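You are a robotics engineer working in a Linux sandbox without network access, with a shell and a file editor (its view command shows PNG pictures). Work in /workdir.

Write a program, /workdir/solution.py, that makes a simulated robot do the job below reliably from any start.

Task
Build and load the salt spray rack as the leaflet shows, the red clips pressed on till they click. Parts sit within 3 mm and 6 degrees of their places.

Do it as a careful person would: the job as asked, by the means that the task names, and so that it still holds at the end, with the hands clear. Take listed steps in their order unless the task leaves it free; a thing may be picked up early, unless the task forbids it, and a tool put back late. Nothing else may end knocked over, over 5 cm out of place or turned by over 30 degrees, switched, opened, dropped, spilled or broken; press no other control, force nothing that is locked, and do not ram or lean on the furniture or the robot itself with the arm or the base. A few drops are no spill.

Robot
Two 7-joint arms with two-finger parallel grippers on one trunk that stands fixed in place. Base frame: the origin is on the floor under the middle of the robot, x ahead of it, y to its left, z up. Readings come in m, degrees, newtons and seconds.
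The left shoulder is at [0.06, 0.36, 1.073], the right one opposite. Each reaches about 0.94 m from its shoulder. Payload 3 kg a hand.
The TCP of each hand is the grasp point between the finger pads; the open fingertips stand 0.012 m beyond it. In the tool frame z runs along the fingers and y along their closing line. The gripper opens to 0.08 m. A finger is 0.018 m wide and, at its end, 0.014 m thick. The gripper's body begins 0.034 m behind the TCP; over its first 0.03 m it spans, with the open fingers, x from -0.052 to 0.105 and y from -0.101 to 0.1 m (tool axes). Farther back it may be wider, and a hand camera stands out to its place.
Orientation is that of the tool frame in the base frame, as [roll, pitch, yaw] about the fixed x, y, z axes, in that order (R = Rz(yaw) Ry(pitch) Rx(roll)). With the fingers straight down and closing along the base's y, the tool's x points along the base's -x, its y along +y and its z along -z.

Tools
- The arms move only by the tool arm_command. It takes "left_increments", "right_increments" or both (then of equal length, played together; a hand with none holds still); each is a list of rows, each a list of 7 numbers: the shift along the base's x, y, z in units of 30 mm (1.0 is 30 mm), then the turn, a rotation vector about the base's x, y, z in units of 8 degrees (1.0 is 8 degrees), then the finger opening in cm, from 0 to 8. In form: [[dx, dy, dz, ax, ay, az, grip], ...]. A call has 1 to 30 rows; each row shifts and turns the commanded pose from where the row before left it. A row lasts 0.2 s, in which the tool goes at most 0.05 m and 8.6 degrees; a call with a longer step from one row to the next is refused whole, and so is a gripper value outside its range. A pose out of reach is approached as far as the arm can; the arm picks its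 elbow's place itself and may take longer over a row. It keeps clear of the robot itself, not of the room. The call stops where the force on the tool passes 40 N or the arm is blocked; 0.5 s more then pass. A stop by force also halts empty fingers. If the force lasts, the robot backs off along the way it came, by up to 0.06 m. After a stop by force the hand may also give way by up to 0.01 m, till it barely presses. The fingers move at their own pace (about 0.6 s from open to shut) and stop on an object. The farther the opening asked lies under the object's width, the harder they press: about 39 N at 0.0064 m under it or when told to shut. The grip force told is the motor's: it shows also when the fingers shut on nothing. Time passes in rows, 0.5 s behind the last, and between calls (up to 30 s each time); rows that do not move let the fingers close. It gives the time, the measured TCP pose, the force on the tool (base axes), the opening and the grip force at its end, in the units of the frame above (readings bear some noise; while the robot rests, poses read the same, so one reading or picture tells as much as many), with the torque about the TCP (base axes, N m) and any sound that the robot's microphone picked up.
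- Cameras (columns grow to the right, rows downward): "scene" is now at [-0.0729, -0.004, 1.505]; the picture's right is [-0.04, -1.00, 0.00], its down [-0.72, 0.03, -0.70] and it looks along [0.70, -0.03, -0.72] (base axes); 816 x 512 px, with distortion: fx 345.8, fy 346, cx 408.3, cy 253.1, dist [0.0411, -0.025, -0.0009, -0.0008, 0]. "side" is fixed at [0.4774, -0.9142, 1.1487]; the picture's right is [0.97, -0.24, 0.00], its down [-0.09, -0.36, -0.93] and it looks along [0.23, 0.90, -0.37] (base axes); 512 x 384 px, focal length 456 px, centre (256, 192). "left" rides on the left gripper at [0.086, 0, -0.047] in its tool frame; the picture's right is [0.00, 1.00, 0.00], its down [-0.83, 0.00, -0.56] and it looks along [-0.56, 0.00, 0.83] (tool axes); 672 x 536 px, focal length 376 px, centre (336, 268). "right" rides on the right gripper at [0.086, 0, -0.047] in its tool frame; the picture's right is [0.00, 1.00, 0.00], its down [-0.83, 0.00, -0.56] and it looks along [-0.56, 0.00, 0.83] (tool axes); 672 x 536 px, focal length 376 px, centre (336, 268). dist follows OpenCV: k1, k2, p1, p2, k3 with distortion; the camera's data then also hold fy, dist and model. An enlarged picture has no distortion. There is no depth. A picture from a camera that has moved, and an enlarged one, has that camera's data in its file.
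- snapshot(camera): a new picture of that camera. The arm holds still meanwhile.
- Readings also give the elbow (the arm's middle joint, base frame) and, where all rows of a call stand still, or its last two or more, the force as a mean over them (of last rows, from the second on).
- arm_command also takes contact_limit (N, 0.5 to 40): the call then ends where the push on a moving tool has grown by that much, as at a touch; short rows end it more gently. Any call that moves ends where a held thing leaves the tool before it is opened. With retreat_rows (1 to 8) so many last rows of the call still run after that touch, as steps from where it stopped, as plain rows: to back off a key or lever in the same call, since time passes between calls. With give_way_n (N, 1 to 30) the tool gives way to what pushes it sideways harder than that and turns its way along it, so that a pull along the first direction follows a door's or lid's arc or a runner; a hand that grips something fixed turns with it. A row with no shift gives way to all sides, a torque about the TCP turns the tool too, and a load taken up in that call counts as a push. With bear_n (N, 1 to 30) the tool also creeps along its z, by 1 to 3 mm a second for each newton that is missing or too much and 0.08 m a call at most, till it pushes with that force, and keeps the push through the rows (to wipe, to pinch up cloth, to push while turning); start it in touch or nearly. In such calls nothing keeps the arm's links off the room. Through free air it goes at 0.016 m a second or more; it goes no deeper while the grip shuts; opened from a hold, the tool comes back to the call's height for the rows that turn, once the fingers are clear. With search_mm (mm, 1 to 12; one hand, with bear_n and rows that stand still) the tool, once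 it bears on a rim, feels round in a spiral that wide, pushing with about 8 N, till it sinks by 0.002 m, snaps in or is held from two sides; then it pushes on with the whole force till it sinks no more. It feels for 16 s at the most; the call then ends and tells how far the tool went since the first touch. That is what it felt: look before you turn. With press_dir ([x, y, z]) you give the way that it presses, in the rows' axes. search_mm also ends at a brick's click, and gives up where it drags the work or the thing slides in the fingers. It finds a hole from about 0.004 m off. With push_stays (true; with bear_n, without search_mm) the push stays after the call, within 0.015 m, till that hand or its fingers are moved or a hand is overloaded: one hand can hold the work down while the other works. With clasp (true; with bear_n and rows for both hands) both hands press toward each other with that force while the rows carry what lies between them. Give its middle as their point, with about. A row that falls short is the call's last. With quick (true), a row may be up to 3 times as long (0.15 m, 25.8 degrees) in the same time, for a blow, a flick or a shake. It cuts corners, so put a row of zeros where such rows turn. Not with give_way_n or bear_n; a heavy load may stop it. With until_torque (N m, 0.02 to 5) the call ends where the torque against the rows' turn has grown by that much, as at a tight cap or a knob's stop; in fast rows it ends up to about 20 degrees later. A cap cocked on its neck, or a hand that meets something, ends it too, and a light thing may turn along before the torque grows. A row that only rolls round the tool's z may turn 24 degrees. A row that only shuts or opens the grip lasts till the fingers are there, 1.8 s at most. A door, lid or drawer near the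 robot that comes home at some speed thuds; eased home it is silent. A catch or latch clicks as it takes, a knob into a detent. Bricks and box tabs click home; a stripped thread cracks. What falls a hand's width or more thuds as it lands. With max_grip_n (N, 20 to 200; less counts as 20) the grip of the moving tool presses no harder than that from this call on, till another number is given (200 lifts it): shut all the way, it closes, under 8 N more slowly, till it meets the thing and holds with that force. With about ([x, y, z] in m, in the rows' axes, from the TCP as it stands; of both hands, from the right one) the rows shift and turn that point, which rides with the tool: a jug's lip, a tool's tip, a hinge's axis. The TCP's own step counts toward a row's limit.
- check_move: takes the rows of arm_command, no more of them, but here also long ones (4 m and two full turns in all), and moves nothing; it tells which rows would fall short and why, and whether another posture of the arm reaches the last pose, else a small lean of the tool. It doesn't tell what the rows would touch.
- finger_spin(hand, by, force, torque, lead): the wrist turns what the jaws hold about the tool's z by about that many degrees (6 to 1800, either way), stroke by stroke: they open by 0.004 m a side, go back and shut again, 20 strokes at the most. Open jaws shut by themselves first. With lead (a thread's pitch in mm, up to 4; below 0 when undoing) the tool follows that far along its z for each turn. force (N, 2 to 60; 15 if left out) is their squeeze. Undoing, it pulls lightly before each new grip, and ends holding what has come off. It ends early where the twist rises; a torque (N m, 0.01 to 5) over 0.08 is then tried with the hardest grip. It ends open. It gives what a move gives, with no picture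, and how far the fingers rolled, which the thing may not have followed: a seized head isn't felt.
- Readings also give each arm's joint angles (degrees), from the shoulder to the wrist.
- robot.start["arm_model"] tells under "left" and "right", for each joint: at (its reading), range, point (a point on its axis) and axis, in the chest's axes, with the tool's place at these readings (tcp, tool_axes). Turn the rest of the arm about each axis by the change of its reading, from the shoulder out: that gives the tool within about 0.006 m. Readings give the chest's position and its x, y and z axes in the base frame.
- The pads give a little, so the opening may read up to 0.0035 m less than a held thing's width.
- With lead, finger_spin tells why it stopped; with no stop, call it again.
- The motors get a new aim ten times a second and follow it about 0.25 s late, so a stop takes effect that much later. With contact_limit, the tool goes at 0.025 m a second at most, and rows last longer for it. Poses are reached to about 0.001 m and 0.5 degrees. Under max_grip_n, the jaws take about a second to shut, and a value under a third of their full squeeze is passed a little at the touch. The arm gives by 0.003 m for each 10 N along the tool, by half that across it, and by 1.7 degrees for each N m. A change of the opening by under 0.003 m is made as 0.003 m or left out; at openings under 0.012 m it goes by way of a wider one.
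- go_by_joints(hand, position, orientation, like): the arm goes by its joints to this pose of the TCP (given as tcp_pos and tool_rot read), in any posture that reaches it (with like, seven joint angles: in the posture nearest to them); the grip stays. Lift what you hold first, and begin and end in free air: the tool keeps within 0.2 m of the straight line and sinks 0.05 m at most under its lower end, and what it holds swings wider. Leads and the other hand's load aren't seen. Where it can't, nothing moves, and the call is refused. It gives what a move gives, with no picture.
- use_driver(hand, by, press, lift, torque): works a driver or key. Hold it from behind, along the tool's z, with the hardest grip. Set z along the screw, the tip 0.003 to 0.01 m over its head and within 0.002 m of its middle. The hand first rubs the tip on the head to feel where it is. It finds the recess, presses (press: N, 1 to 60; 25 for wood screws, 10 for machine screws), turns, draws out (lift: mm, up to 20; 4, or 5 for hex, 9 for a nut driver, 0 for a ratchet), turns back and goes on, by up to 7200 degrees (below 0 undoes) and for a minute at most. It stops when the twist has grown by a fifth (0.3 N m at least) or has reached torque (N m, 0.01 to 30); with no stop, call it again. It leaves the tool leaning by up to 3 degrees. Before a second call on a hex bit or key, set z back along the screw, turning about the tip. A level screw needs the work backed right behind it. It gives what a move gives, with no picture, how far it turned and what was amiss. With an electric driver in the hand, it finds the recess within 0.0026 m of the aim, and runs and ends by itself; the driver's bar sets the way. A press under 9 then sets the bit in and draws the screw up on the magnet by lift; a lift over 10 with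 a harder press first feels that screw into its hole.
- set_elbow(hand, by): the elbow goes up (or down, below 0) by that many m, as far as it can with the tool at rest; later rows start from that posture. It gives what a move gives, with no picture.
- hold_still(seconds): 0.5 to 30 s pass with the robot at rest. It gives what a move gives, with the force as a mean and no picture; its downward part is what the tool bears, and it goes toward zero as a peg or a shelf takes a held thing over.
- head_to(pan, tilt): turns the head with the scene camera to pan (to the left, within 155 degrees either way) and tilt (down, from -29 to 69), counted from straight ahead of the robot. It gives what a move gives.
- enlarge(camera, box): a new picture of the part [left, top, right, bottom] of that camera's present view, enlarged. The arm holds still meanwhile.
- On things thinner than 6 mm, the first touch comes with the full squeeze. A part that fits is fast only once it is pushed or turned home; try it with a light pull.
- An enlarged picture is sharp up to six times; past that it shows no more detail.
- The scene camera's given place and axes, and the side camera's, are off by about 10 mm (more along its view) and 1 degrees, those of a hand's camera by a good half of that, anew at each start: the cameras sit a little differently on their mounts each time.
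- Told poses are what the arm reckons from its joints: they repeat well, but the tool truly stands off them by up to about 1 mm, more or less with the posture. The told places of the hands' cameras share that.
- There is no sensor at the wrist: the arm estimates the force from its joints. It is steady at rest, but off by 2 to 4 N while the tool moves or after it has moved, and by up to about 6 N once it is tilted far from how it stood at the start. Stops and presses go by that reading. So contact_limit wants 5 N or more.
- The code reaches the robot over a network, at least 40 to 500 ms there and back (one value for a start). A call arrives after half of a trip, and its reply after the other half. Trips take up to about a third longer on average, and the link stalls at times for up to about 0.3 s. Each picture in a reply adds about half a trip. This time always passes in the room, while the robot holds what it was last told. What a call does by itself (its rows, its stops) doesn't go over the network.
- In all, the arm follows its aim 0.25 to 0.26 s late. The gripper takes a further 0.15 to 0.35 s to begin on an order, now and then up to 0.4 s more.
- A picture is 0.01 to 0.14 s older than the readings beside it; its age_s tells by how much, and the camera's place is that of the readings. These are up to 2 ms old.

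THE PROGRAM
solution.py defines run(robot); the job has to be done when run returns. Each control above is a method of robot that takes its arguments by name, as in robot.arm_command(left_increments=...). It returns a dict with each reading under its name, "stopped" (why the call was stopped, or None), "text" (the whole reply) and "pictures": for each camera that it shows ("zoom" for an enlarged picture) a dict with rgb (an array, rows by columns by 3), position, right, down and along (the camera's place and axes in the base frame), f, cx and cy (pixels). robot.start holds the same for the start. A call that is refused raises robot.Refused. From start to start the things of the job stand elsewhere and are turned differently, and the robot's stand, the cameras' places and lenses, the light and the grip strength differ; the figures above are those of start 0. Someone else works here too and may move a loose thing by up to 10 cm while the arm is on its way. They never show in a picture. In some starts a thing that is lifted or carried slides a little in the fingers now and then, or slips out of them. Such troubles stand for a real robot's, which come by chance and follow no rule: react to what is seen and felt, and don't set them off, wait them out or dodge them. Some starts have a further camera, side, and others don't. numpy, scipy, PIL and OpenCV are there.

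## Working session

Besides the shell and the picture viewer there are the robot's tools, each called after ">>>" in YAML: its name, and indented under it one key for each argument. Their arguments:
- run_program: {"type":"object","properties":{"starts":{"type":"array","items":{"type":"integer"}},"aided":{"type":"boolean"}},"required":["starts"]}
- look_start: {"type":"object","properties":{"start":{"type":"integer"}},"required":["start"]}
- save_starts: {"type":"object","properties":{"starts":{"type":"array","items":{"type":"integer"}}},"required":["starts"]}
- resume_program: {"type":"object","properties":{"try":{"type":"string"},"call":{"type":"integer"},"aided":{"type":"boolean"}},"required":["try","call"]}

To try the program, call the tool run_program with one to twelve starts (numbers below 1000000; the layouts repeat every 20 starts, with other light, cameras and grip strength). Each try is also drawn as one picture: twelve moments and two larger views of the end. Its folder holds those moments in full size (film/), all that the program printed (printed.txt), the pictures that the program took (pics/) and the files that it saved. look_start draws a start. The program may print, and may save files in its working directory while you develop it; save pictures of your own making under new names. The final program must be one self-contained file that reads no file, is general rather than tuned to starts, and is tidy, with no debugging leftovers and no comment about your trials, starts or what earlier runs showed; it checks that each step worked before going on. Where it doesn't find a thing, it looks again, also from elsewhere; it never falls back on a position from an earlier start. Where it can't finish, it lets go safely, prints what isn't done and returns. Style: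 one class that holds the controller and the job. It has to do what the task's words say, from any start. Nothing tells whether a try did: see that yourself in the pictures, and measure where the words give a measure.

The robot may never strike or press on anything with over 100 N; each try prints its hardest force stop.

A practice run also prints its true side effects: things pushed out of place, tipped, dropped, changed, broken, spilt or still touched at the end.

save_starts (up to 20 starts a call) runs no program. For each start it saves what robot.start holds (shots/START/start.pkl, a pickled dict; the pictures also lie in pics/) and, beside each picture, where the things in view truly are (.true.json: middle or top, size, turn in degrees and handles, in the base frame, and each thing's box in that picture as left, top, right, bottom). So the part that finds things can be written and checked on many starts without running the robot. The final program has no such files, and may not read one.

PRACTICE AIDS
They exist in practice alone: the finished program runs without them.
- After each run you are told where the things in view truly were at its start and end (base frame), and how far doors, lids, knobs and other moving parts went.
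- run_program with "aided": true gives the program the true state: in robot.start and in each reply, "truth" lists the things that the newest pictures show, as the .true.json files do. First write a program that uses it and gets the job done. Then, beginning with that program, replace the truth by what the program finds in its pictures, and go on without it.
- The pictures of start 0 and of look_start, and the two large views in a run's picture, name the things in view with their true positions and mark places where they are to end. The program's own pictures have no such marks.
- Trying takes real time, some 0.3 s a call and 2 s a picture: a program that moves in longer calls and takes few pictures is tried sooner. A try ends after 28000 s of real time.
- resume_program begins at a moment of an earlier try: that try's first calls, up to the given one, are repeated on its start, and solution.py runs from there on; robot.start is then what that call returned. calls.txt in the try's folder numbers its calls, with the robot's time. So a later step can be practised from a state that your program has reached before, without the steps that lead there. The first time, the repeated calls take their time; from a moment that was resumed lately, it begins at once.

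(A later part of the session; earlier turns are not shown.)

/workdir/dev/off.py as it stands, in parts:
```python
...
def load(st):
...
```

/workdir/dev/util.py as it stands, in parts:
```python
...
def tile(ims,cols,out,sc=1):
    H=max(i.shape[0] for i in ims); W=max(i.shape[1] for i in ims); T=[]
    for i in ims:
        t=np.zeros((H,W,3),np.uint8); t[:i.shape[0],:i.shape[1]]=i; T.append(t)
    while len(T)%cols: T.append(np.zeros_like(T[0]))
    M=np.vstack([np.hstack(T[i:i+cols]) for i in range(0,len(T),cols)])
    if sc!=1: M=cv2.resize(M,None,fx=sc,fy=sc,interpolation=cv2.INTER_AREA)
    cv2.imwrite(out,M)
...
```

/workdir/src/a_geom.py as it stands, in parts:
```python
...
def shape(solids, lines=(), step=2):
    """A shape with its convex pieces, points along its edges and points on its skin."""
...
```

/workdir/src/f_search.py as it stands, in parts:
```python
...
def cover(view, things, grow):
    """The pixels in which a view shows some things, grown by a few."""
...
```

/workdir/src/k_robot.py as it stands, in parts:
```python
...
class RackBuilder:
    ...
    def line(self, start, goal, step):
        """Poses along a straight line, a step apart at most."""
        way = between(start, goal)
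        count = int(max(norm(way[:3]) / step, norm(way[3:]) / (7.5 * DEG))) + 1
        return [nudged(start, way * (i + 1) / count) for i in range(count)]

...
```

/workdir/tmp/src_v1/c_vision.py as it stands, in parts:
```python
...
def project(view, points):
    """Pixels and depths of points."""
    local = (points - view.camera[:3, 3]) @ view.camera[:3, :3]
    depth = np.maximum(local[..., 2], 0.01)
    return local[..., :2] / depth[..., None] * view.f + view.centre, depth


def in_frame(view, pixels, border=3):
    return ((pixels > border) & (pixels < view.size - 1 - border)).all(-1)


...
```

```bash
cd /workdir && cat dev/tail_dev.py dev/ck.py dev/p1.py dev/sm.py dev/rs.py dev/ov.py dev/ov2.py dev/build.py; cat dev/lg.sh
```

```text
import pickle, time, os, json, traceback
CFG=json.load(open('/workdir/tmp/cfg.json'))
KINDS={k.name:k for k in BOARDS+CLUTTER+PARTS+[RACK_BASE]}
SEATS=[s for step in STEPS for _,s in step]
LOG=open('log.txt','w')
def log(*a,show=False):
    print(*a,file=LOG,flush=True)
    if show: print(*a)
def fmt(d): return '%s %s'%(np.round(d[:3]*1000,1),np.round(d[3:]/DEG,1))
class Wrap:
    def __init__(s,robot,n=0): s.r=robot; s.n=n; s.start=robot.start; s.Refused=robot.Refused; s.pic=None; s.truth=None
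    def __getattr__(s,name):
        f=getattr(s.r,name)
        def call(**k):
            r=f(**k); s.n+=1
            if r.get('truth'): s.truth=r['truth']
            if name=='enlarge': s.pic=r['pictures']['zoom']
            else:
                h='left' if 'left_increments' in k or k.get('hand')=='left' else 'right'
                extra=[l for l in r['text'].split('\n') if not l.startswith(('left_','right_','left ','right ','time','chest','head'))]
                log('  #%d %.0fs %s %s n=%d %s'%(s.n,r['time'],name[:5],h[0],len(k.get(h+'_increments',[])),{a:b for a,b in k.items() if 'incre' not in a} or ''),'pos',r[h+'_tcp_pos'],'F',r[h+'_wrist_force'],'op',r[h+'_opening'],'gf',r[h+'_grasp_force'],'j',np.round(r[h+'_joint angles']).astype(int).tolist(),'|',(r['stopped'] or '')[:110],r.get('heard',''),' '.join(e for e in extra if 'stop' not in e and 'heard' not in e)[:300])
            return r
        return call
class Dev(RackBuilder):
    def snap(s):
        return dict(things=[(t.kind.name,t.pose,None if t.seat is None else [i for i,q in enumerate(SEATS) if q is t.seat][0]) for t in s.things if hasattr(t,'kind')],
            lenses={h:dict(vars(l)) for h,l in s.lenses.items()},offsets=dict(s.offsets),jaws=dict(s.jaws),working=s.working,bench=s.bench,sizes=s.sizes,last_seen=dict(s.last_seen),
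            held=s.held and s.held.pose,n=s.robot.n,start0=s.start0)
    def unsnap(s,d):
        s.things=[Record(kind=KINDS[n],shape=KINDS[n].shape,pose=p,seat=None if i is None else SEATS[i]) for n,p,i in d['things']]; s.base=s.things[0]
        s.lenses={h:Record(**l) for h,l in d['lenses'].items()}
        for k in('offsets','jaws','working','bench','sizes','last_seen'): setattr(s,k,d[k])
    def checkpoint(s):
        pickle.dump(s.snap(),open('ck%d.pkl'%s.robot.n,'wb')); log('CHECKPOINT',s.robot.n)
    def look(s,hand,points=None):
        v=super().look(hand,points); v.n=s.robot.n
        d=s.snap(); d.pop('start0'); pic=dict(s.robot.pic); rgb=pic.pop('rgb')
        cv2.imwrite('v%d.png'%v.n,rgb[...,::-1])
        pickle.dump(dict(d,pic=pic,hand=hand,fingers=[f.pose for f in v.fingers],truth=s.robot.truth),open('v%d.pkl'%v.n,'wb'))
        log('  #%d look %s off %s'%(v.n,hand[0],fmt(s.offsets[hand])))
        return v
    def note(s,what,*a):
        if what in('confirm','held','base','host','sits'):
            t,v,where,share=a[:4]; ref=a[4] if len(a)>4 else t.pose; c=pose((t.shape.low+t.shape.high)/2)
            log('   %s %s share %.2f moved %s'%(what,t.kind.name,share,fmt(between(ref@c,where@c))))
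            pickle.dump((what,t.kind.name,where),open('v%d.fits'%v.n,'ab'))
        elif what in('take','put'):
            m=a[0]
            log(what.upper(),m and '%s %s cost %.1f lean %.0f give %s lift %.1f open %.0f at %s'%(getattr(m,'hand',''),m.thing.kind.name if what=='take' else 'seat' if m.seated else 'park',m.cost,norm(lean_and_twist(m.tool)[0])/DEG,m.give,m.lift*1000,m.opening*1000,np.round(m.tool[:3,3],3)))
        elif what=='inserted': log('   inserted short %.1f miss %s'%(a[0]*1000,fmt(a[1])))
        else: log(what.upper(),'#%d'%s.robot.n,*a,show=True)
    def survey(s):
        if s.base is None:
            super().survey(); log('survey done, missing',[k.name for k in KINDS.values() if s.missing(k)],show=True)
    def choose(s,seats):
        s.checkpoint()
        if len(s.seated())>=CFG.get('stop',99): raise Stuck('stop')
        return super().choose(seats)
    def do_step(s,step):
        if [i for i,q in enumerate(STEPS) if q is step][0] not in CFG.get('skip',[]): super().do_step(step)
    def inspect(s):
        s.checkpoint()
        return super().inspect() or bool(CFG.get('skip'))
def run(robot):
    t0=time.time()
    ck=CFG.get('resume') and 'arm_model' not in robot.start or CFG.get('force')
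    if ck:
        d=pickle.load(open(CFG['resume'],'rb')); w=Wrap(robot,d['n']); w.start=d['start0']
        b=Dev(w); b.start0=d['start0']; b.unsnap(d); b.state=robot.start if 'left_tcp_pos' in robot.start else w.hold_still(seconds=0.5)
    else:
        b=Dev(Wrap(robot)); b.start0={k:v for k,v in robot.start.items() if k!='pictures'}
        b.start0['pictures']={k:dict(rgb=np.zeros(p['rgb'].shape[:2]+(0,)),f=p['f']) for k,p in robot.start['pictures'].items()}
    try: b.build()
    except Stuck as e: log('STUCK',e,show=True)
    except Exception: log(traceback.format_exc(),show=True)
    b.finish()
    if b.doubts: log(b.doubts,show=True)
    log('seated %d of 15, calls %d, sim %.0f s, real %.0f s'%(sum(t.seat is not None for t in b.things if hasattr(t,'seat')),b.robot.n,b.state['time'],time.time()-t0),show=True)
from p1 import *
from ov import rundir, KINDS, getview
SEATS=[s for step in STEPS for _,s in step]
def fromck(r,n=None):
    run=rundir(r); n=n or max(int(os.path.basename(f)[2:-4]) for f in glob.glob(run+'/ck*.pkl'))
    d=pickle.load(open(f'{run}/ck{n}.pkl','rb')); b=RackBuilder(Fake(d['start0']))
    b.things=[Record(kind=KINDS[k],shape=KINDS[k].shape,pose=p,seat=None if i is None else SEATS[i]) for k,p,i in d['things']]; b.base=b.things[0]; b.bench=d['bench']
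    b.lenses={h:Record(**l) for h,l in d['lenses'].items()}; b.search=lambda kind:None
    return b
def why(b,t,hand,top=5):
    k=t.kind; room=make_room(b.others(t),b.bench); arm=b.arms[hand]
    tools,costs=ways(k,k.grips,k.gives,t.pose[2,:3])
    lean=np.arccos(np.clip(-(t.pose@tools)[...,2,2],-1,1))/DEG
    tw,gi,gr=np.nonzero(lean<68); T=tools[tw,gi,gr]; s0=' %s %s at %s up %s: lean ok %d'%(hand,k.name,np.round(t.pose[:3,3],3),np.round(t.pose[2,:3],2),len(T))
    if not len(T): print(s0); return
    j,s=solve_arm(arm,t.pose@T); ok=np.isfinite(s); s0+=' reach ok %d'%ok.sum()
    tw,gi,gr,T,s,j=tw[ok],gi[ok],gr[ok],T[ok],s[ok],j[ok]
    op=least_openings(k.shape,t.pose[:3,:3],T,k.grips.widths[gr]); ok=np.isfinite(op); print(s0,' own ok',ok.sum())
    tw,gi,gr,T,s,op,j=tw[ok],gi[ok],gr[ok],T[ok],s[ok],op[ok],j[ok]
    if not len(T): return
    nd,_=lift_needed(room,t.pose@T,op); spare=headroom(room.wide, wrist_points(arm, j))
    for i in np.argsort(nd)[:top]: print('  need %.1f op %.0f give %s grip at %s lean %.0f strain %.1f spare %.0f'%(nd[i]*1000,op[i]*1000,k.gives[gi[i]],np.round((T[i]@PAD)[:3,3]*1000),lean[tw[i],gi[i],gr[i]],s[i],spare[i]*1000))
    o=rate_taking(arm,room,t); print('  finite',np.isfinite(o.cost).sum(),len(o.cost),np.round(np.sort(o.cost)[:5],1))
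def near(b,name,xy): return min([t for t in b.things if t.kind.name==name],key=lambda t:norm(t.pose[:2,3]-xy))
def topmap(b,scale=0.9):
    H=height_map(b.things,b.bench)-b.bench; c=np.rint((b.base.pose[:2,3]-MAP_CORNER)/MM).astype(int)
    im=cv2.applyColorMap(np.clip(np.sqrt(H/0.1)*255,0,255).astype(np.uint8),cv2.COLORMAP_TURBO)[c[0]-260:c[0]+300,max(0,c[1]-680):c[1]+680][::-1,::-1]
    return cv2.resize(im,None,fx=scale,fy=scale)
from off import *
def light(st):
    d=pickle.load(open(f'/workdir/shots/{st}/start.pkl','rb'))
    b=RackBuilder(Fake(d)); restore(b,st); b.bench=b.base.pose[2,3]
    H=height_map([t for t in b.things if t.kind.fixture],b.bench)
    for t in b.things:
        if not t.kind.fixture: t.pose=settled(t.kind,t.pose,H)
    return b
def desc(p):
    return 'c%.0f l%.0f%s%s'%(p.cost,norm(lean_and_twist(p.tool)[0])/DEG,' give%s'%p.give if p.give.any() else '',' lift%.0f'%(p.lift*1000) if p.lift>0.001 else '')
def simulate(b,limit=9,steps=STEPS):
    """plays the job's planning without a robot"""
    b.search=lambda kind:None
    for step in steps:
        for n in range(6*len(step)):
            seats=b.open_seats(step)
            if not seats: break
            t0=time.process_time()
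            try: p=b.choose(seats)
            except Stuck as e:
                print('  NO PLAN',e,[np.round(t.pose[:3,3],3) for k,s in seats[:1] for t in b.loose(k)],flush=True)
                k,s=seats[0]
                if not b.loose(k): b.add(k,np.eye(4))
                t=b.loose(k)[0]; t.pose=b.base.pose@s; t.seat=s; continue
            t=p.thing; k=t.kind
            txt='%s %s up%.1f %s'%(p.hand[0],np.round(t.pose[:2,3],2),t.pose[2,2],desc(p))
            tw=t.pose@k.twins[p.twin]
            inhand=inverse(pose(Z*p.lift)@tw@k.grips.tools[p.grip])@tw
            if p.give[0] and not p.give[1]: inhand=inverse(p.tool)@tw
            held=Record(hand=p.hand,thing=t,pose=inhand,width=k.grips.widths[p.grip])
            q=plan_putting(b.arms,b.others(t),b.base.pose,held,None if p.seat is None else b.base.pose@p.seat,0)
            if not q: print('  NO PUT',k.name,txt); break
            txt+=' -> %s %s'%('seat' if q.seated else 'park%s up%.1f'%(np.round(q.goal[:2,3],2),q.goal[2,2]),desc(q))
            t.pose=q.goal
            if q.seated: t.seat=p.seat
            if p.cost>limit+15*(k is CLIPS) or q.cost>limit+15*(k is CLIPS): print('  %-7s'%k.name[:7],txt,'(%.0fs)'%(time.process_time()-t0),flush=True)
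        else: print('  LOOP',step[0][0].name)
if __name__=='__main__':
  for st in map(int,sys.argv[1:]):
    b=light(st); print('start',st); simulate(b)
"""sm.py RUNPREFIX: one line per move"""
import sys,glob,re
for run in sorted(glob.glob(f'/workdir/runs/{sys.argv[1]}*')):
    print('==',run.split('/')[-1]); line=''; flag=False
    def out():
        if line and (flag or len(sys.argv)>2): print(line)
    for l in open(run+'/log.txt'):
        l=l.rstrip(); w=l.split()
        if l.startswith('CHECKPOINT'): out(); line='#'+w[1]; flag=False
        elif l.startswith('TAKE'):
            m=re.match(r'TAKE (\w)\w+ (.*) cost ([\d.]+) lean (\d+) give (\[.*?\]) lift ([\d.]+) open (\d+) at \[ ?(\S+) +(\S+)',l)
            line+=' %s %s c%s l%s%s (%s,%s)'%(m[1],m[2],m[3],m[4],'' if m[5]=='[0 0]' else m[5],m[8],m[9]); flag|=m[5]!='[0 0]'
        elif l.startswith('PUT'):
            m=re.match(r'PUT +(\w+) cost ([\d.]+) lean (\d+) give (\[.*?\]) lift ([\d.]+) open (\d+) at \[ ?(\S+) +(\S+)',l)
            line+=' | %s l%s'%(m[1],m[3])+(' (%s,%s)'%(m[7],m[8]) if m[1]=='park' else '') if m else ' | NONE'
        elif w and w[0] in('confirm','held','base','host','sits'):
            m=re.match(r' +(\w+) (.*) share ([\d.]+) moved \[(.*?)\] \[(.*?)\]',l); sh=float(m[3]); d=[float(x) for x in m[4].split()]; a=[float(x) for x in m[5].split()]
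            if m[2] in('collector','funnel'): a[2]=0
            D=sum(x*x for x in d)**.5; A=sum(x*x for x in a)**.5
            bad=sh<(0.6 if w[0]=='base' else 0.66) or D>(2.2 if w[0] in('confirm','sits') else 1.5) or A>3.2
            if bad: line+=' <%s%s %.2f %.1fmm %.0fdeg>'%(w[0],' '+m[2] if w[0]=='sits' else '',sh,D,A); flag=True
        elif w and w[0]=='inserted':
            if abs(float(w[2]))>2.5 or 'short' in line: line+=' short %s'%w[2]; flag=True
        elif l.startswith('  #'):
            if 'snap' in l: line+=' snap(Fz %s)'%re.search(r'F \[.*, (\S+)\] op',l)[1]
            if 'thud' in l: line+=' THUD'; flag=True
            if 'left the tool' in l: line+=' LEFT@'+re.search(r'pos (\[.*?\])',l)[1]; flag=True
            if 'stopped' in l and 'as was asked' not in l and 'left the tool' not in l: line+=' STOP(%s)'%l.split('|')[1][20:90]; flag=True
        else: line+=' '+l[:100]; flag=True
    out()
"""rs.py RUN...: replay the survey's finding stage from a run's logged views; compare with the truth"""
from ov import *
import resource
def survey_views(run):
    ns=sorted(int(os.path.basename(f)[1:-4]) for f in glob.glob(run+'/v*.pkl')); ck=min(int(os.path.basename(f)[2:-4]) for f in glob.glob(run+'/ck*.pkl'))
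    return [n for n in ns if n<=ck],ck
class Replay(RackBuilder):
    def __init__(s,run):
        s.run=run; s.ns,ck=survey_views(run); d=pickle.load(open(f'{run}/ck{ck}.pkl','rb')); s.ck=d
        super().__init__(Fake(d['start0'])); s.queue=list(s.ns)
    def find_mat(s): return s.ck['things'][0][1][:3,3]+[0.01,0.01,0]
    def look_around(s,hand,aim,distance,count,points=None,twist_apart=0):
        out=[]
        while s.queue and len(out)<count:
            n=s.queue.pop(0); d=pickle.load(open(f'{s.run}/v{n}.pkl','rb')); rgb=cv2.imread(f'{s.run}/v{n}.png')[...,::-1].copy()
            v=make_view(dict(d['pic'],rgb=rgb),s.lenses[d['hand']]); v.fingers=[Record(shape=FINGER,pose=p) for p in d['fingers']]; v.n=n; out.append(v)
        return out
    def search(s,kind): print('  would search',kind.name)
if __name__=='__main__':
    for r in sys.argv[1:]:
        run=rundir(r); t0=time.process_time(); b=Replay(run); b.survey(); st=int(run.split('start')[1])%20
        bad,errs=compare(st,b.things)
        print(r,'bad',bad,'err max %.1f mean %.1f'%(max(errs),np.mean(errs)),'cpu %.0f'%(time.process_time()-t0),'MB',resource.getrusage(resource.RUSAGE_SELF).ru_maxrss//1024,flush=True)
"""ov.py RUN n1 n2 ... : overlays of logged views"""
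from off import *
KINDS={k.name:k for k in BOARDS+CLUTTER+PARTS+[RACK_BASE]}
def getview(run,n):
    d=pickle.load(open(f'{run}/v{n}.pkl','rb')); rgb=cv2.imread(f'{run}/v{n}.png')[...,::-1].copy()
    v=make_view(dict(d['pic'],rgb=rgb),Record(**d['lenses'][d['hand']])); v.raw=rgb
    v.fingers=[Record(shape=FINGER,pose=p) for p in d['fingers']]
    things=[Record(kind=KINDS[k],shape=KINDS[k].shape,pose=p,seat=s) for k,p,s in d['things']]
    fits=[]
    if os.path.exists(f'{run}/v{n}.fits'):
        with open(f'{run}/v{n}.fits','rb') as f:
            while True:
                try: fits.append(pickle.load(f))
                except EOFError: break
    return v,d,things,fits
def rundir(r): return sorted(glob.glob(f'/workdir/runs/{r}*'))[0]
if __name__=='__main__':
    run=rundir(sys.argv[1]); ims=[]
    for n in sys.argv[2:]:
        v,d,things,fits=getview(run,int(n))
        im=draw(S,v,[(KINDS[k].shape,p) for w,k,p in fits if w!='base'] if fits else [(t.shape,t.pose) for t in things if not t.kind.fixture])
        cv2.putText(im,n+' '+' '.join(w for w,_,_ in fits),(5,20),0,0.7,(0,255,255),2); ims.append(im)
    tile(ims,3 if len(ims)>4 else 2,'/workdir/tmp/a.png',0.75 if len(ims)>4 else 1)
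"""ov2.py RUN fitsN n1 n2 ...: draw the fits logged at fitsN in several views"""
from ov import *
run=rundir(sys.argv[1]); fits=getview(run,int(sys.argv[2]))[3]; ims=[]
for n in sys.argv[2:]:
    v,d,things,_=getview(run,int(n)); im=draw(S,v,[(KINDS[k].shape,p) for w,k,p in fits if w!='base']); ims.append(im)
tile(ims,2,'/workdir/tmp/a.png',1)
import sys,glob
src=''.join(open(f).read() for f in sorted(glob.glob('/workdir/src/*.py')))
for t in sys.argv[1:]: src+='\n\n'+open(f'/workdir/dev/{t}.py').read()
open('/workdir/solution.py','w').write(src)
#!/bin/bash
# short log: lg.sh RUN
grep -v "^  #" $(ls -d /workdir/runs/$1*|head -1)/log.txt | cut -c1-150
```

View /workdir/start0/pics/000_scene.png

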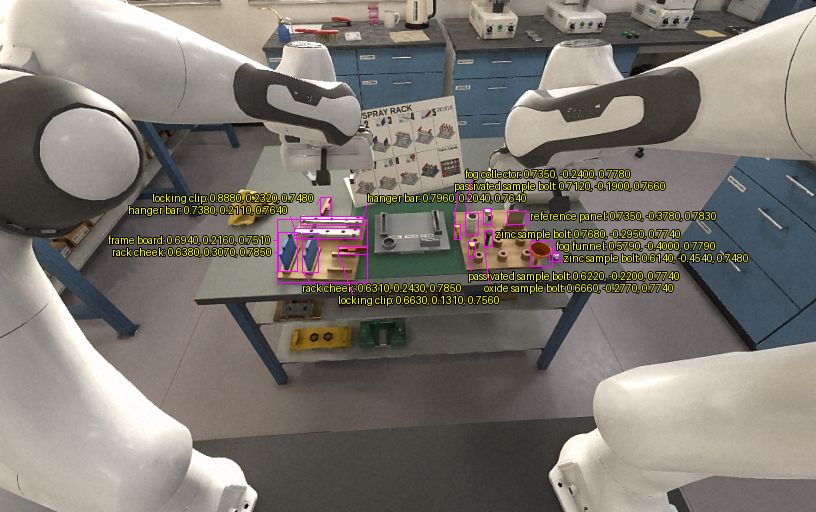

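```bash
cd /workdir/dev && cat util.py off.py && ls ../shots | head -30 && ls ../runs/016_start27 | head -30
```

```text
import json, cv2, numpy as np, glob, os, sys
def build(names=None):
    src=''.join(open(f).read() for f in sorted(glob.glob('/workdir/src/*.py')) if names is None or os.path.basename(f)[0] in names)
    return src
def loadpic(f):
    j=json.load(open(f[:-4]+'.json')); j['rgb']=cv2.imread(f)[...,::-1].copy(); return j
def draw(S,view,things,scale=1,col=(0,255,0),others=()):
    im=np.clip(view.raw if hasattr(view,'raw') else view.rgb,0,255).astype(np.uint8)[...,::-1].copy()
    im=cv2.resize(im,None,fx=scale,fy=scale,interpolation=cv2.INTER_CUBIC)
    for form,where in things:
        s=S['seen_edges'](view,form,where,others)
        for p in s.pixels: cv2.circle(im,tuple(np.round(((p+0.5)*scale-0.5)*16).astype(int)),12,col,-1,cv2.LINE_AA,4)
    return im
def ortho(S,view,where,ex,ey,o,w,h,res=0.2,grid=10):
    """rectified picture of a plane of a shape's frame; mm"""
    xs=np.arange(-w/2,w/2,res)+res/2; ys=np.arange(-h/2,h/2,res)+res/2
    P=(np.array(o)+xs[None,:,None]*np.array(ex)+ys[:,None,None]*np.array(ey))/1000
    uv,_=S['project'](view,S['carry'](where,P.reshape(-1,3)))
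    im=cv2.remap(np.ascontiguousarray(view.raw),uv.reshape(len(ys),len(xs),2).astype(np.float32),None,cv2.INTER_CUBIC)[...,::-1].copy()
    ov=im.copy(); ox=np.dot(o,ex); oy=np.dot(o,ey); sx=np.sum(ex); sy=np.sum(ey)
    if grid:
      for g in np.arange(-400,401,grid):
        u=int(round((g-ox+w/2)/res-0.5)); v=int(round((g-oy+h/2)/res-0.5))
        cv2.line(ov,(u,0),(u,im.shape[0]),(255,255,0),1); cv2.line(ov,(0,v),(im.shape[1],v),(255,255,0),1)
        cv2.putText(im,'%g'%(g*sx),(u+2,10),0,0.35,(0,0,255),1); cv2.putText(ov,'%g'%(g*sx),(u+2,10),0,0.35,(0,0,255),1)
        cv2.putText(im,'%g'%(g*sy),(0,v-2),0,0.35,(0,0,255),1); cv2.putText(ov,'%g'%(g*sy),(0,v-2),0,0.35,(0,0,255),1)
    return cv2.addWeighted(im,0.65,ov,0.35,0)
def tile(ims,cols,out,sc=1):
    H=max(i.shape[0] for i in ims); W=max(i.shape[1] for i in ims); T=[]
    for i in ims:
        t=np.zeros((H,W,3),np.uint8); t[:i.shape[0],:i.shape[1]]=i; T.append(t)
    while len(T)%cols: T.append(np.zeros_like(T[0]))
    M=np.vstack([np.hstack(T[i:i+cols]) for i in range(0,len(T),cols)])
    if sc!=1: M=cv2.resize(M,None,fx=sc,fy=sc,interpolation=cv2.INTER_AREA)
    cv2.imwrite(out,M)
def tomo(S,views,where,fn,us,vs,ts,px=None):
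    """fn(u,v,t)->points (mm), lines run along t; returns picture of summed edge power and peaks"""
    U,Vv,T=np.meshgrid(us,vs,ts,indexing='xy')
    P=np.stack(fn(U,Vv,T),-1)/1000; P2=np.stack(fn(U,Vv,T+0.01),-1)/1000
    acc=0
    for v in views:
        a,_=S['project'](v,S['carry'](where,P.reshape(-1,3))); b,_=S['project'](v,S['carry'](where,P2.reshape(-1,3)))
        d=S['unit'](b-a); a=a.reshape(-1,len(ts),2); d=d.reshape(-1,len(ts),2)
        s=np.concatenate([S['sample'](v.slant,a[i:i+30000]) for i in range(0,len(a),30000)]); nx,ny=d[...,1],-d[...,0]
        p=np.sqrt(np.maximum(s[...,0]*(nx*nx-ny*ny)+s[...,1]*2*nx*ny,0)).mean(1).reshape(len(vs),len(us))
        from scipy import ndimage as nd
        acc=acc+np.clip(p/(nd.maximum_filter(p,9)+0.01),0,1)**3
    from scipy import ndimage as nd
    acc=acc/len(views)
    pk=np.argwhere((acc==nd.maximum_filter(acc,7))); pk=sorted(pk,key=lambda q:-acc[tuple(q)])[:14]
    print([(round(us[j],2).item(),round(vs[i],2).item(),round(float(acc[i,j]),2)) for i,j in pk])
    im=cv2.applyColorMap((acc/acc.max()*255).astype(np.uint8)[::-1],cv2.COLORMAP_INFERNO)
    k=px or 500/len(vs); im=cv2.resize(im,None,fx=k,fy=k,interpolation=cv2.INTER_LINEAR)
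    for g in range(-200,200,5):
        u=int((g-us[0])/(us[1]-us[0])*k+k/2); w=im.shape[0]-int((g-vs[0])/(vs[1]-vs[0])*k+k/2)
        cv2.putText(im,str(g),(u,12),0,0.4,(255,255,255),1); cv2.line(im,(u,0),(u,20),(255,255,255)); cv2.putText(im,str(g),(0,w-2),0,0.4,(255,255,255),1); cv2.line(im,(0,w),(20,w),(255,255,255))
    return im
import sys, os, pickle, glob, json, time
sys.path.insert(0,'/workdir/dev')
from util import *
S=globals()
exec(build())
class Fake:
    def __init__(s,start): s.start=start
def load(st):
    f=sorted(glob.glob(f'/workdir/runs/00[789]_start{st}/survey.pkl'))[-1]
    d=pickle.load(open(f,'rb'))
    b=RackBuilder(Fake(pickle.load(open(f'/workdir/shots/{st}/start.pkl','rb'))))
    for h in HANDS: b.lenses[h]=Record(pose=d['cams'][h]['mount'],grey=d['cams'][h]['grey'],f=b.lenses[h].f)
    views=[]
    for p,h,fs in zip(d['pics'],d['hands'],d['fingers']):
        v=make_view(p,b.lenses[h]); v.fingers=[Record(shape=FINGER,pose=v.told@inverse(CAMERA)@q) for q in finger_poses(0.08)]; v.raw=p['rgb']; v.hand=h; views.append(v)
    b.base=Record(kind=RACK_BASE,shape=BASE,pose=d['base'],seat=None); b.bench=d['base'][2,3]; b.things=[b.base]
    return b,views
NAMES={'rack cheek':'cheek','hanger bar':'bar','zinc sample bolt':'zinc bolt','passivated sample bolt':'yellow bolt','oxide sample bolt':'black bolt','fog collector':'collector','fog funnel':'funnel','reference panel':'panel','locking clip':'clip','specimen board':'specimen board','frame board':'frame board'}
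def truth(st):
    out=[]
    for f in glob.glob(f'/workdir/shots/{st}/pics/*.true.json'):
        for t in json.load(open(f))['things']:
            if not any(o['name']==t['name'] and o['centre']==t['centre'] for o in out): out.append(t)
    return out
def centre(t):
    return carry(t.pose,(t.shape.low+t.shape.high)/2)
def compare(st,things,verbose=True):
    T=[t for t in truth(st) if t['name'] in NAMES]; bad=0; errs=[]
    for t in T:
        mine=[m for m in things if m.kind.name==NAMES[t['name']]]
        if not mine: print('   MISSING',t['name'],t['centre']); bad+=1; continue
        def cen(m):
            c=carry(m.pose,m.shape.corners); return [(c.min(0)+c.max(0))/2, centre(m)]
        m=min(mine,key=lambda m:min(norm(c-t['centre']) for c in cen(m)))
        e=min(((c-t['centre']) for c in cen(m)),key=norm)*1000
        tilt=np.degrees(np.arccos(np.clip(m.pose[2,2],-1,1)))
        tt=t['tilt']
        dt=min(abs(tilt-tt),abs(180-tilt-tt) if m.kind.name in('bar','panel') else 999)
        errs.append(norm(e))
        if norm(e)>3 or dt>6: print('   OFF',t['name'],t['centre'],np.round(e,1),'tilt %.0f vs %s'%(tilt,tt)); bad+=1
    return bad,errs

def calibrated(st):
    b,views=load(st); pv=[]
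    for k,h in enumerate(HANDS):
        vs=views[8*k:8*k+4]
        pv.append(pad_view(views[8*k:8*k+8])); adjust(vs,[Record(shape=BASE,pose=b.base.pose)],(4,3,2,1.3),pv[-1:])
    for v in views: v.camera=v.told@v.lens.pose@v.sway.pose
    return b,views,pv
def restore(b,st):
    kinds={k.name:k for k in BOARDS+CLUTTER+PARTS+[RACK_BASE]}
    b.things=[Record(kind=kinds[n],shape=kinds[n].shape,pose=p,seat=None) for n,p in pickle.load(open(f'/workdir/tmp/things{st}.pkl','rb'))]
    b.base=b.things[0]
0
1
10
11
12
13
14
15
16
17
18
19
2
3
4
5
6
7
8
9
calls.txt
ck103.pkl
ck146.pkl
ck160.pkl
ck37.pkl
ck53.pkl
ck66.pkl
ck79.pkl
ck92.pkl
film
film.png
log.txt
pics
printed.txt
solution.py
v101.fits
v101.pkl
v101.png
v105.pkl
v105.png
v107.pkl
v107.png
v109.pkl
v109.png
v11.pkl
v11.png
v111.pkl
v111.png
v113.pkl
v113.png
```

```bash
cd /workdir/dev && cat > m6.py <<'E'
from off import *
ims=[]
for st in map(int,sys.argv[1:]):
    b,views=load(st); base=b.base.pose
    xs=np.arange(0.35,1.3,0.002); ys=np.arange(-0.95,0.95,0.002)
    P=np.stack([*np.meshgrid(xs,ys,indexing='ij'),np.full((len(xs),len(ys)),base[2,3])],-1)
    acc=[]
    d=pickle.load(open(f'/workdir/shots/{st}/start.pkl','rb'))
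    for v in views:
        uv,dep=project(v,P); im=cv2.remap(v.raw,uv.astype(np.float32),None,cv2.INTER_LINEAR).astype(np.float32)
        ok=in_frame(v,uv)&(dep>0.02); ok&=cv2.remap(cover(v,v.fingers,25),uv.astype(np.float32),None,cv2.INTER_NEAREST)==0
        im[~ok]=np.nan; acc.append(im)
    im=np.nan_to_num(np.nanmedian(acc,0)).astype(np.uint8)[::-1,::-1,::-1].copy()
    for x in np.arange(0.4,1.3,0.1):
        r=int(len(xs)-1-(x-xs[0])/0.002); cv2.line(im,(0,r),(15,r),(0,255,255)); cv2.putText(im,'%.1f'%x,(18,r+4),0,0.4,(0,255,255))
    for y in np.arange(-0.9,0.95,0.1):
        c=int(len(ys)-1-(y-ys[0])/0.002); cv2.line(im,(c,im.shape[0]-1),(c,im.shape[0]-15),(0,255,255)); cv2.putText(im,'%.1f'%y,(c-12,im.shape[0]-18),0,0.35,(0,255,255))
    cv2.putText(im,'%d base %s yaw %.1f'%(st,np.round(base[:2,3],3),np.degrees(np.arctan2(base[1,0],base[0,0]))),(60,20),0,0.6,(0,255,255),2)
    ims.append(im)
tile(ims,2,'/workdir/tmp/a.png')
E
OMP_NUM_THREADS=1 python m6.py 0 2 7 17 2>/dev/null; for s in 0 1 2 3 4 5 6 7 8 9 10 11 12 13 14 15 16 17 18 19; do python - <<E
import pickle,numpy as np
t=pickle.load(open('/workdir/tmp/things$s.pkl','rb'))
print($s,[(n[:5],np.round(p[:2,3],3).tolist(),round(float(np.degrees(np.arctan2(p[1,0],p[0,0]))))) for n,p in t[:6]])
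E
done
```

```text
0 [('base', [0.74, -0.05], 0), ('speci', [0.701, -0.31], 0), ('frame', [0.694, 0.216], -6), ('leafl', [0.949, -0.067], 17), ('tub', [1.017, -0.538], 0), ('rag', [0.892, 0.498], 147)]
1 [('base', [0.789, -0.1], 0), ('speci', [0.749, -0.36], 0), ('frame', [0.752, 0.182], -5), ('leafl', [1.0, -0.058], 1), ('tub', [1.063, -0.588], 0), ('rag', [0.944, 0.449], 149)]
2 [('base', [0.79, -0.05], 0), ('speci', [0.75, -0.31], 0), ('frame', [0.765, 0.222], 2), ('leafl', [1.007, -0.006], 5), ('tub', [1.062, -0.539], 2), ('rag', [0.947, 0.498], 127)]
3 [('base', [0.74, -0.0], 0), ('speci', [0.699, -0.25], 2), ('frame', [0.726, 0.297], -6), ('leafl', [0.985, -0.019], -5), ('tub', [1.014, -0.49], 3), ('rag', [0.888, 0.575], -8)]
4 [('base', [0.74, -0.1], 0), ('speci', [0.699, -0.36], 0), ('frame', [0.683, 0.197], -8), ('leafl', [0.973, -0.136], 10), ('tub', [1.013, -0.6], 0), ('rag', [0.896, 0.446], 148)]
5 [('base', [0.74, 0.001], 0), ('speci', [0.701, -0.259], 0), ('frame', [0.691, 0.259], 2), ('leafl', [0.952, -0.034], -1), ('tub', [1.014, -0.496], -1), ('rag', [0.878, 0.548], 156)]
6 [('base', [0.791, 0.0], 0), ('speci', [0.75, -0.26], 0), ('frame', [0.761, 0.265], 0), ('leafl', [1.007, 0.021], -2), ('tub', [1.063, -0.497], 0), ('rag', [0.937, 0.572], 5)]
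7 [('base', [0.74, 0.0], 0), ('speci', [0.7, -0.26], 0), ('frame', [0.71, 0.265], 0), ('leafl', [0.998, -0.013], 1), ('tub', [1.018, -0.49], 3), ('rag', [0.894, 0.546], 143)]
8 [('base', [0.741, 0.001], 0), ('speci', [0.701, -0.26], 0), ('frame', [0.684, 0.274], 8), ('leafl', [0.957, -0.02], -10), ('tub', [1.015, -0.493], 2), ('rag', [0.897, 0.544], 146)]
9 [('base', [0.79, -0.05], 0), ('speci', [0.75, -0.31], 0), ('frame', [0.734, 0.228], 6), ('leafl', [1.044, -0.054], 10), ('tub', [1.062, -0.539], 2), ('rag', [0.94, 0.493], 139)]
10 [('base', [0.74, 0.05], 0), ('speci', [0.7, -0.21], 0), ('frame', [0.7, 0.352], -5), ('leafl', [0.973, 0.093], -11), ('tub', [1.013, -0.437], 2), ('rag', [0.891, 0.597], 144)]
11 [('base', [0.79, 0.101], 0), ('speci', [0.75, -0.159], 0), ('frame', [0.764, 0.367], 2), ('leafl', [1.014, 0.095], 3), ('tub', [1.069, -0.389], 0), ('rag', [0.937, 0.642], 169)]
12 [('base', [0.74, 0.001], 0), ('speci', [0.7, -0.26], 0), ('frame', [0.689, 0.266], 5), ('leafl', [0.964, -0.005], 5), ('tub', [1.015, -0.492], 2), ('rag', [0.895, 0.575], -17)]
13 [('base', [0.741, -0.05], 0), ('speci', [0.701, -0.31], 0), ('frame', [0.693, 0.201], 0), ('leafl', [0.975, -0.101], 3), ('tub', [1.013, -0.546], 0), ('rag', [0.88, 0.498], 157)]
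14 [('base', [0.79, 0.05], 0), ('speci', [0.75, -0.211], 0), ('frame', [0.75, 0.347], 5), ('leafl', [1.041, 0.017], -1), ('tub', [1.065, -0.444], 2), ('rag', [0.949, 0.595], 146)]
15 [('base', [0.741, -0.0], 0), ('speci', [0.701, -0.26], 0), ('frame', [0.71, 0.261], 2), ('leafl', [0.953, -0.047], 7), ('tub', [1.017, -0.498], 1), ('rag', [0.898, 0.538], 176)]
16 [('base', [0.791, -0.05], 0), ('speci', [0.751, -0.31], 0), ('frame', [0.763, 0.257], 8), ('leafl', [1.013, -0.124], 16), ('tub', [1.065, -0.546], 0), ('rag', [0.989, 0.48], -89)]
17 [('base', [0.79, 0.1], 0), ('speci', [0.749, -0.16], 0), ('frame', [0.745, 0.381], 1), ('leafl', [1.002, 0.154], -7), ('tub', [1.062, -0.388], 2), ('rag', [0.98, 0.631], -96)]
18 [('base', [0.79, -0.1], 0), ('speci', [0.749, -0.36], 0), ('frame', [0.76, 0.166], 0), ('leafl', [1.043, -0.094], 1), ('tub', [1.062, -0.6], 1), ('rag', [0.95, 0.439], -120)]
19 [('base', [0.741, 0.049], 0), ('speci', [0.7, -0.211], 0), ('frame', [0.691, 0.323], 3), ('leafl', [0.97, 0.015], 9), ('tub', [1.011, -0.452], 0), ('rag', [0.891, 0.593], 138)]
```

View /workdir/tmp/a.png

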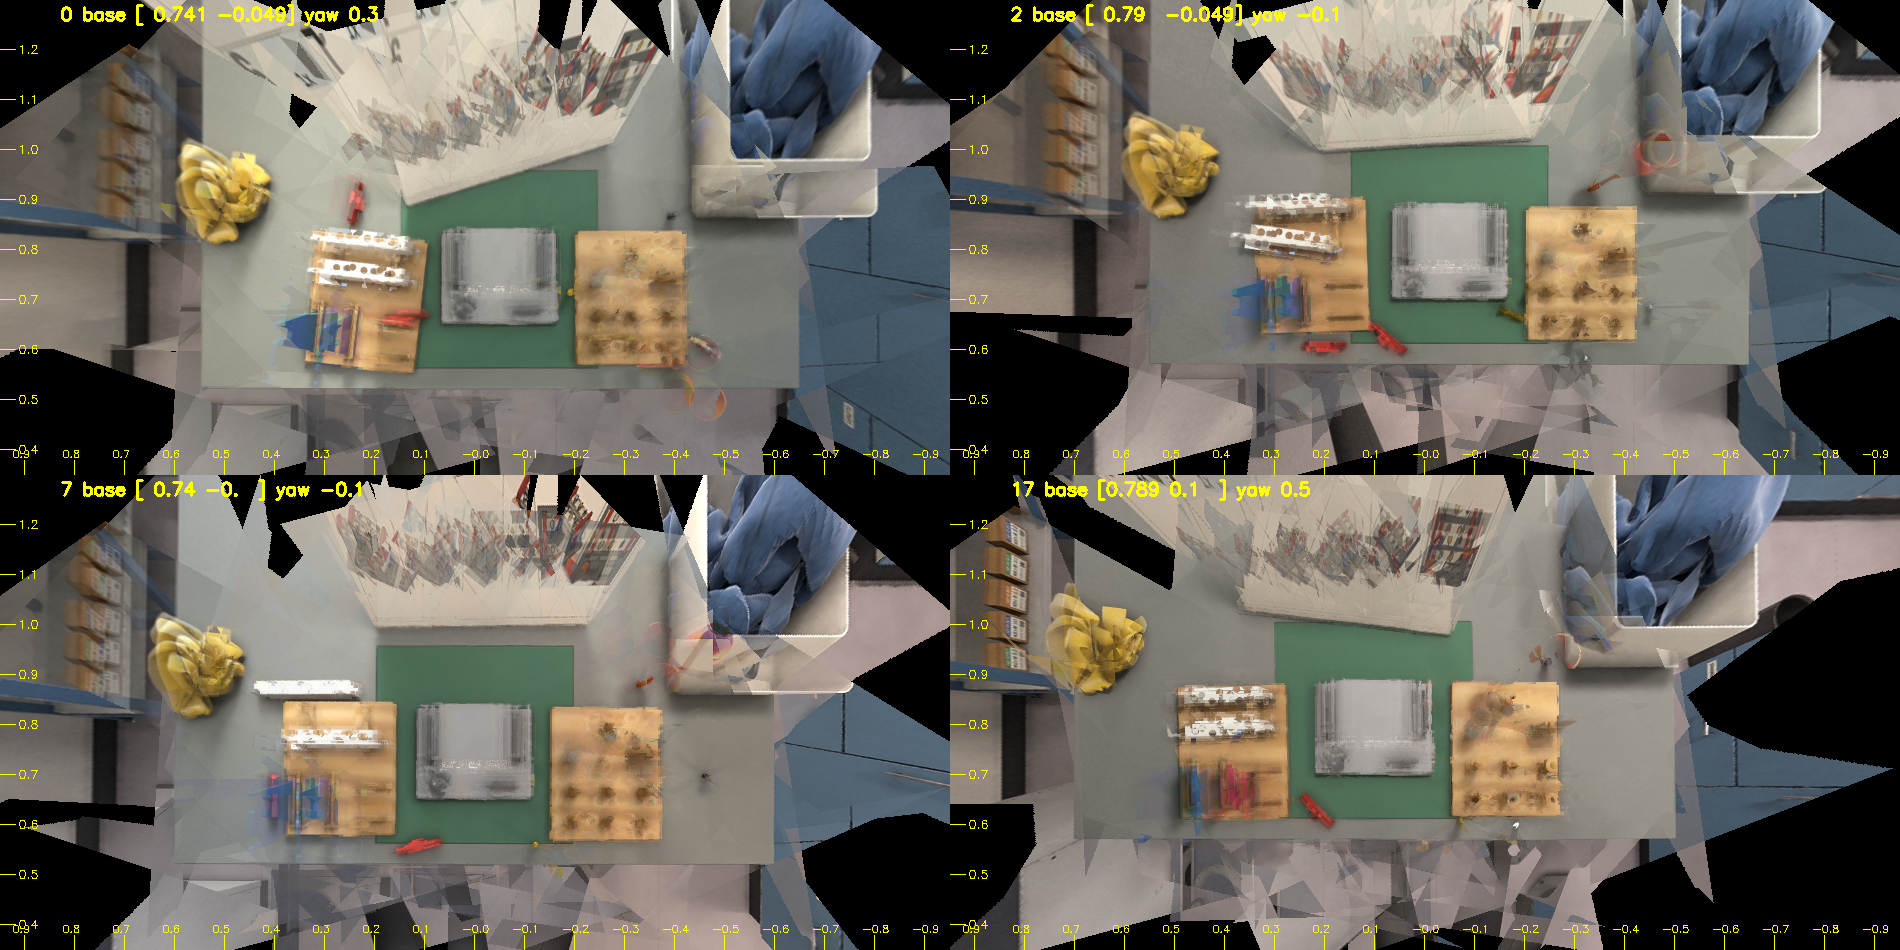

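```bash
cd /workdir/dev && python sm.py 017_start31 | sed 's/<host[^>]*>//g; s/STOP([a-z]* hand): it sank[^)]*)/SANK/g' | cut -c1-420; python sm.py 016_start27 all | sed 's/<host[^>]*>//g' | cut -c1-300; grep -n -B7 -A3 "left the tool" ../runs/016_start27/log.txt | cut -c1-260; grep -n -B4 -A3 "left the tool" ../runs/017_start20/log.txt | cut -c1-260
```

```text
== 017_start31
 survey done, missing []
#81 l bar c2.2 l20 (0.807,0.407) | seat l21  short 6.5 SANK short 2.5 SETBACK #93 the bar did not go in | seat l21  short 7.1 SANK short 0.3
#102 l bar c22.3 l28[ 4 45] (0.9,0.448) <held 0.70 5.7mm 2deg> | seat l33 short 12.7 short 12.7 SETBACK #114 the bar did not go in | seat l33 <held 0.77 11.1mm 4deg> SETBACK #117 the bar slid in the fingers | seat l29 short 13.3 short 4.3 SETBACK #124 the bar did not go in | seat l30 <held 0.88 3.4mm 1deg> SETBACK #127 the bar slid in the fingers | seat l30  short 0.4
#135 l clip c1.6 l30 (0.697,0.324) <confirm 0.93 2.5mm 1deg> | seat l31  snap(Fz 4.6)
#164 l clip c5.5 l50 (0.629,-0.313) | seat l40 short 9.8 short 2.7 snap(Fz 3.6) STOP(left hand): the force on the tool passed its limit at 41 N (the readin)
#184 l yellow bolt c2.3 l15 (0.646,-0.018) | seat l15 <base 0.80 1.5mm 0deg>
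#210 r zinc bolt c7.7 l35 (0.748,-0.301) <confirm 0.92 2.6mm 2deg> | seat l37 <base 0.79 1.8mm 0deg>
#225 l black bolt c3.9 l15 (0.716,-0.134) | seat l15 <base 0.82 2.1mm 0deg>
#240 r yellow bolt c15.1 l36 (0.637,-0.423) <held 0.86 5.6mm 1deg> | seat l49 <base 0.85 1.5mm 0deg> short 16.5 SANK short -0.9 <sits yellow bolt 0.86 0.2mm 4deg>
#268 l zinc bolt c14.2 l36 (0.619,0.141) | seat l49 <base 0.39 2.0mm 0deg> <base 0.00 0.0mm 0deg> <sits zinc bolt 0.64 1.6mm 3deg>
#283 r panel c0.8 l29 (0.784,-0.228) | seat l8 <base 0.78 2.3mm 0deg>
#325 <base 0.71 1.6mm 0deg> seated 15 of 15, calls 335, sim 961 s, real 2212 s
== 016_start27
 survey done, missing []
#37 l cheek c0.8 l20 (0.646,0.35) | seat l20
#53 l cheek c0.0 l0 (0.645,0.285) | seat l1
#66 l bar c1.2 l10 (0.755,0.266) | seat l11 
#79 l bar c9.8 l11[4 0] (0.864,0.395) <held 0.90 0.4mm 4deg> | seat l11 
#92 r clip c17.9 l40[-4  0] (0.55,0.134) | park l51 (0.571,-0.534) LEFT@[0.5702, -0.5004, 0.8825] SETBACK #102 the hand was stopped on its way THUD
#103 l clip c20.8 l41[-8  0] (0.685,0.399) <held 0.86 1.0mm 6deg> | park l50 (0.691,0.537)
#146 l clip c4.6 l55 (0.691,0.515) | seat l35 short 2.6 snap(Fz 2.8)
#160 STUCK no clip can be found and taken seated 5 of 15, calls 188, sim 499 s, real 747 s
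144-   confirm clip share 0.93 moved [-0.7  0.1  0.5] [-0.4 -0.1 -0. ]
145-  #98 269s arm_c r n=8 {'contact_limit': 7} pos [0.5499, 0.1344, 0.7573] F [0.2, -1.7, 1.0] op 0.0184 gf 0.0 j [45, 70, 17, 55, -48, 87, -33] |   
146-  #99 270s arm_c r n=1 {'max_grip_n': 200} pos [0.5499, 0.1343, 0.7573] F [0.2, -1.2, 1.2] op 0.0104 gf 39.0 j [45, 70, 17, 55, -48, 87, -33] |   
147-  #100 273s arm_c r n=10  pos [0.5499, 0.1348, 0.8076] F [-0.4, -0.9, 0.4] op 0.0104 gf 39.1 j [44, 64, 17, 59, -47, 89, -34] |   
148-  #101 look r off [-0.5 -0.4 -0. ] [-0.  -0.1 -0. ]
149-   held clip share 0.91 moved [-0.   0.1  0.3] [-0.5 -0.2  0. ]
150-PUT  park cost 14.8 lean 51 give [0 0] lift 0.0 open 19 at [ 0.571 -0.534  0.812]
151:  #102 282s arm_c r n=30  pos [0.5702, -0.5004, 0.8825] F [-1.9, 0.4, -0.7] op 0.0 gf 25.9 j [-44, 44, 32, 90, -9, 97, -156] | stopped in row 24 (right hand): the held thing left the tool; the commanded pose is now the measured one  
152-SETBACK #102 the hand was stopped on its way
153-  #103 284s arm_c r n=5  pos [0.5699, -0.5001, 0.9128] F [-0.9, -1.7, -0.3] op 0.0 gf 26.2 j [-44, 42, 32, 89, -8, 100, -155] |  thud 
154-CHECKPOINT 103
176-  #119 look r off [-1.4 -0.2  0. ] [-0.1 -0.   0. ]
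177-   confirm clip share 0.89 moved [-1.1  0.9  0.1] [ 0.6  0.6 -1.3]
178-  #120 389s arm_c r n=8 {'contact_limit': 7} pos [0.6045, -0.6052, 0.7577] F [1.7, -1.5, 0.6] op 0.0183 gf 0.1 j [-30, 57, -1, 78, 20, 83, 21] |   
179-  #121 391s arm_c r n=1 {'max_grip_n': 200} pos [0.6045, -0.6053, 0.7578] F [1.8, -1.6, 0.6] op 0.0102 gf 29.4 j [-30, 57, -1, 78, 20, 83, 21] |   
180:  #122 393s arm_c r n=10  pos [0.6044, -0.6051, 0.8077] F [0.6, -1.3, -0.1] op 0.0 gf 21.3 j [-29, 51, -2, 80, 20, 86, 22] | stopped in row 10 (right hand): the held thing left the tool; the commanded pose is now the measured one  
181-SETBACK #122 the clip did not come up
182-  #123 395s arm_c r n=5  pos [0.6042, -0.6049, 0.8379] F [0.8, -1.8, 0.3] op 0.0 gf 21.4 j [-29, 48, -2, 81, 20, 88, 23] |   
183-CHECKPOINT 123
```

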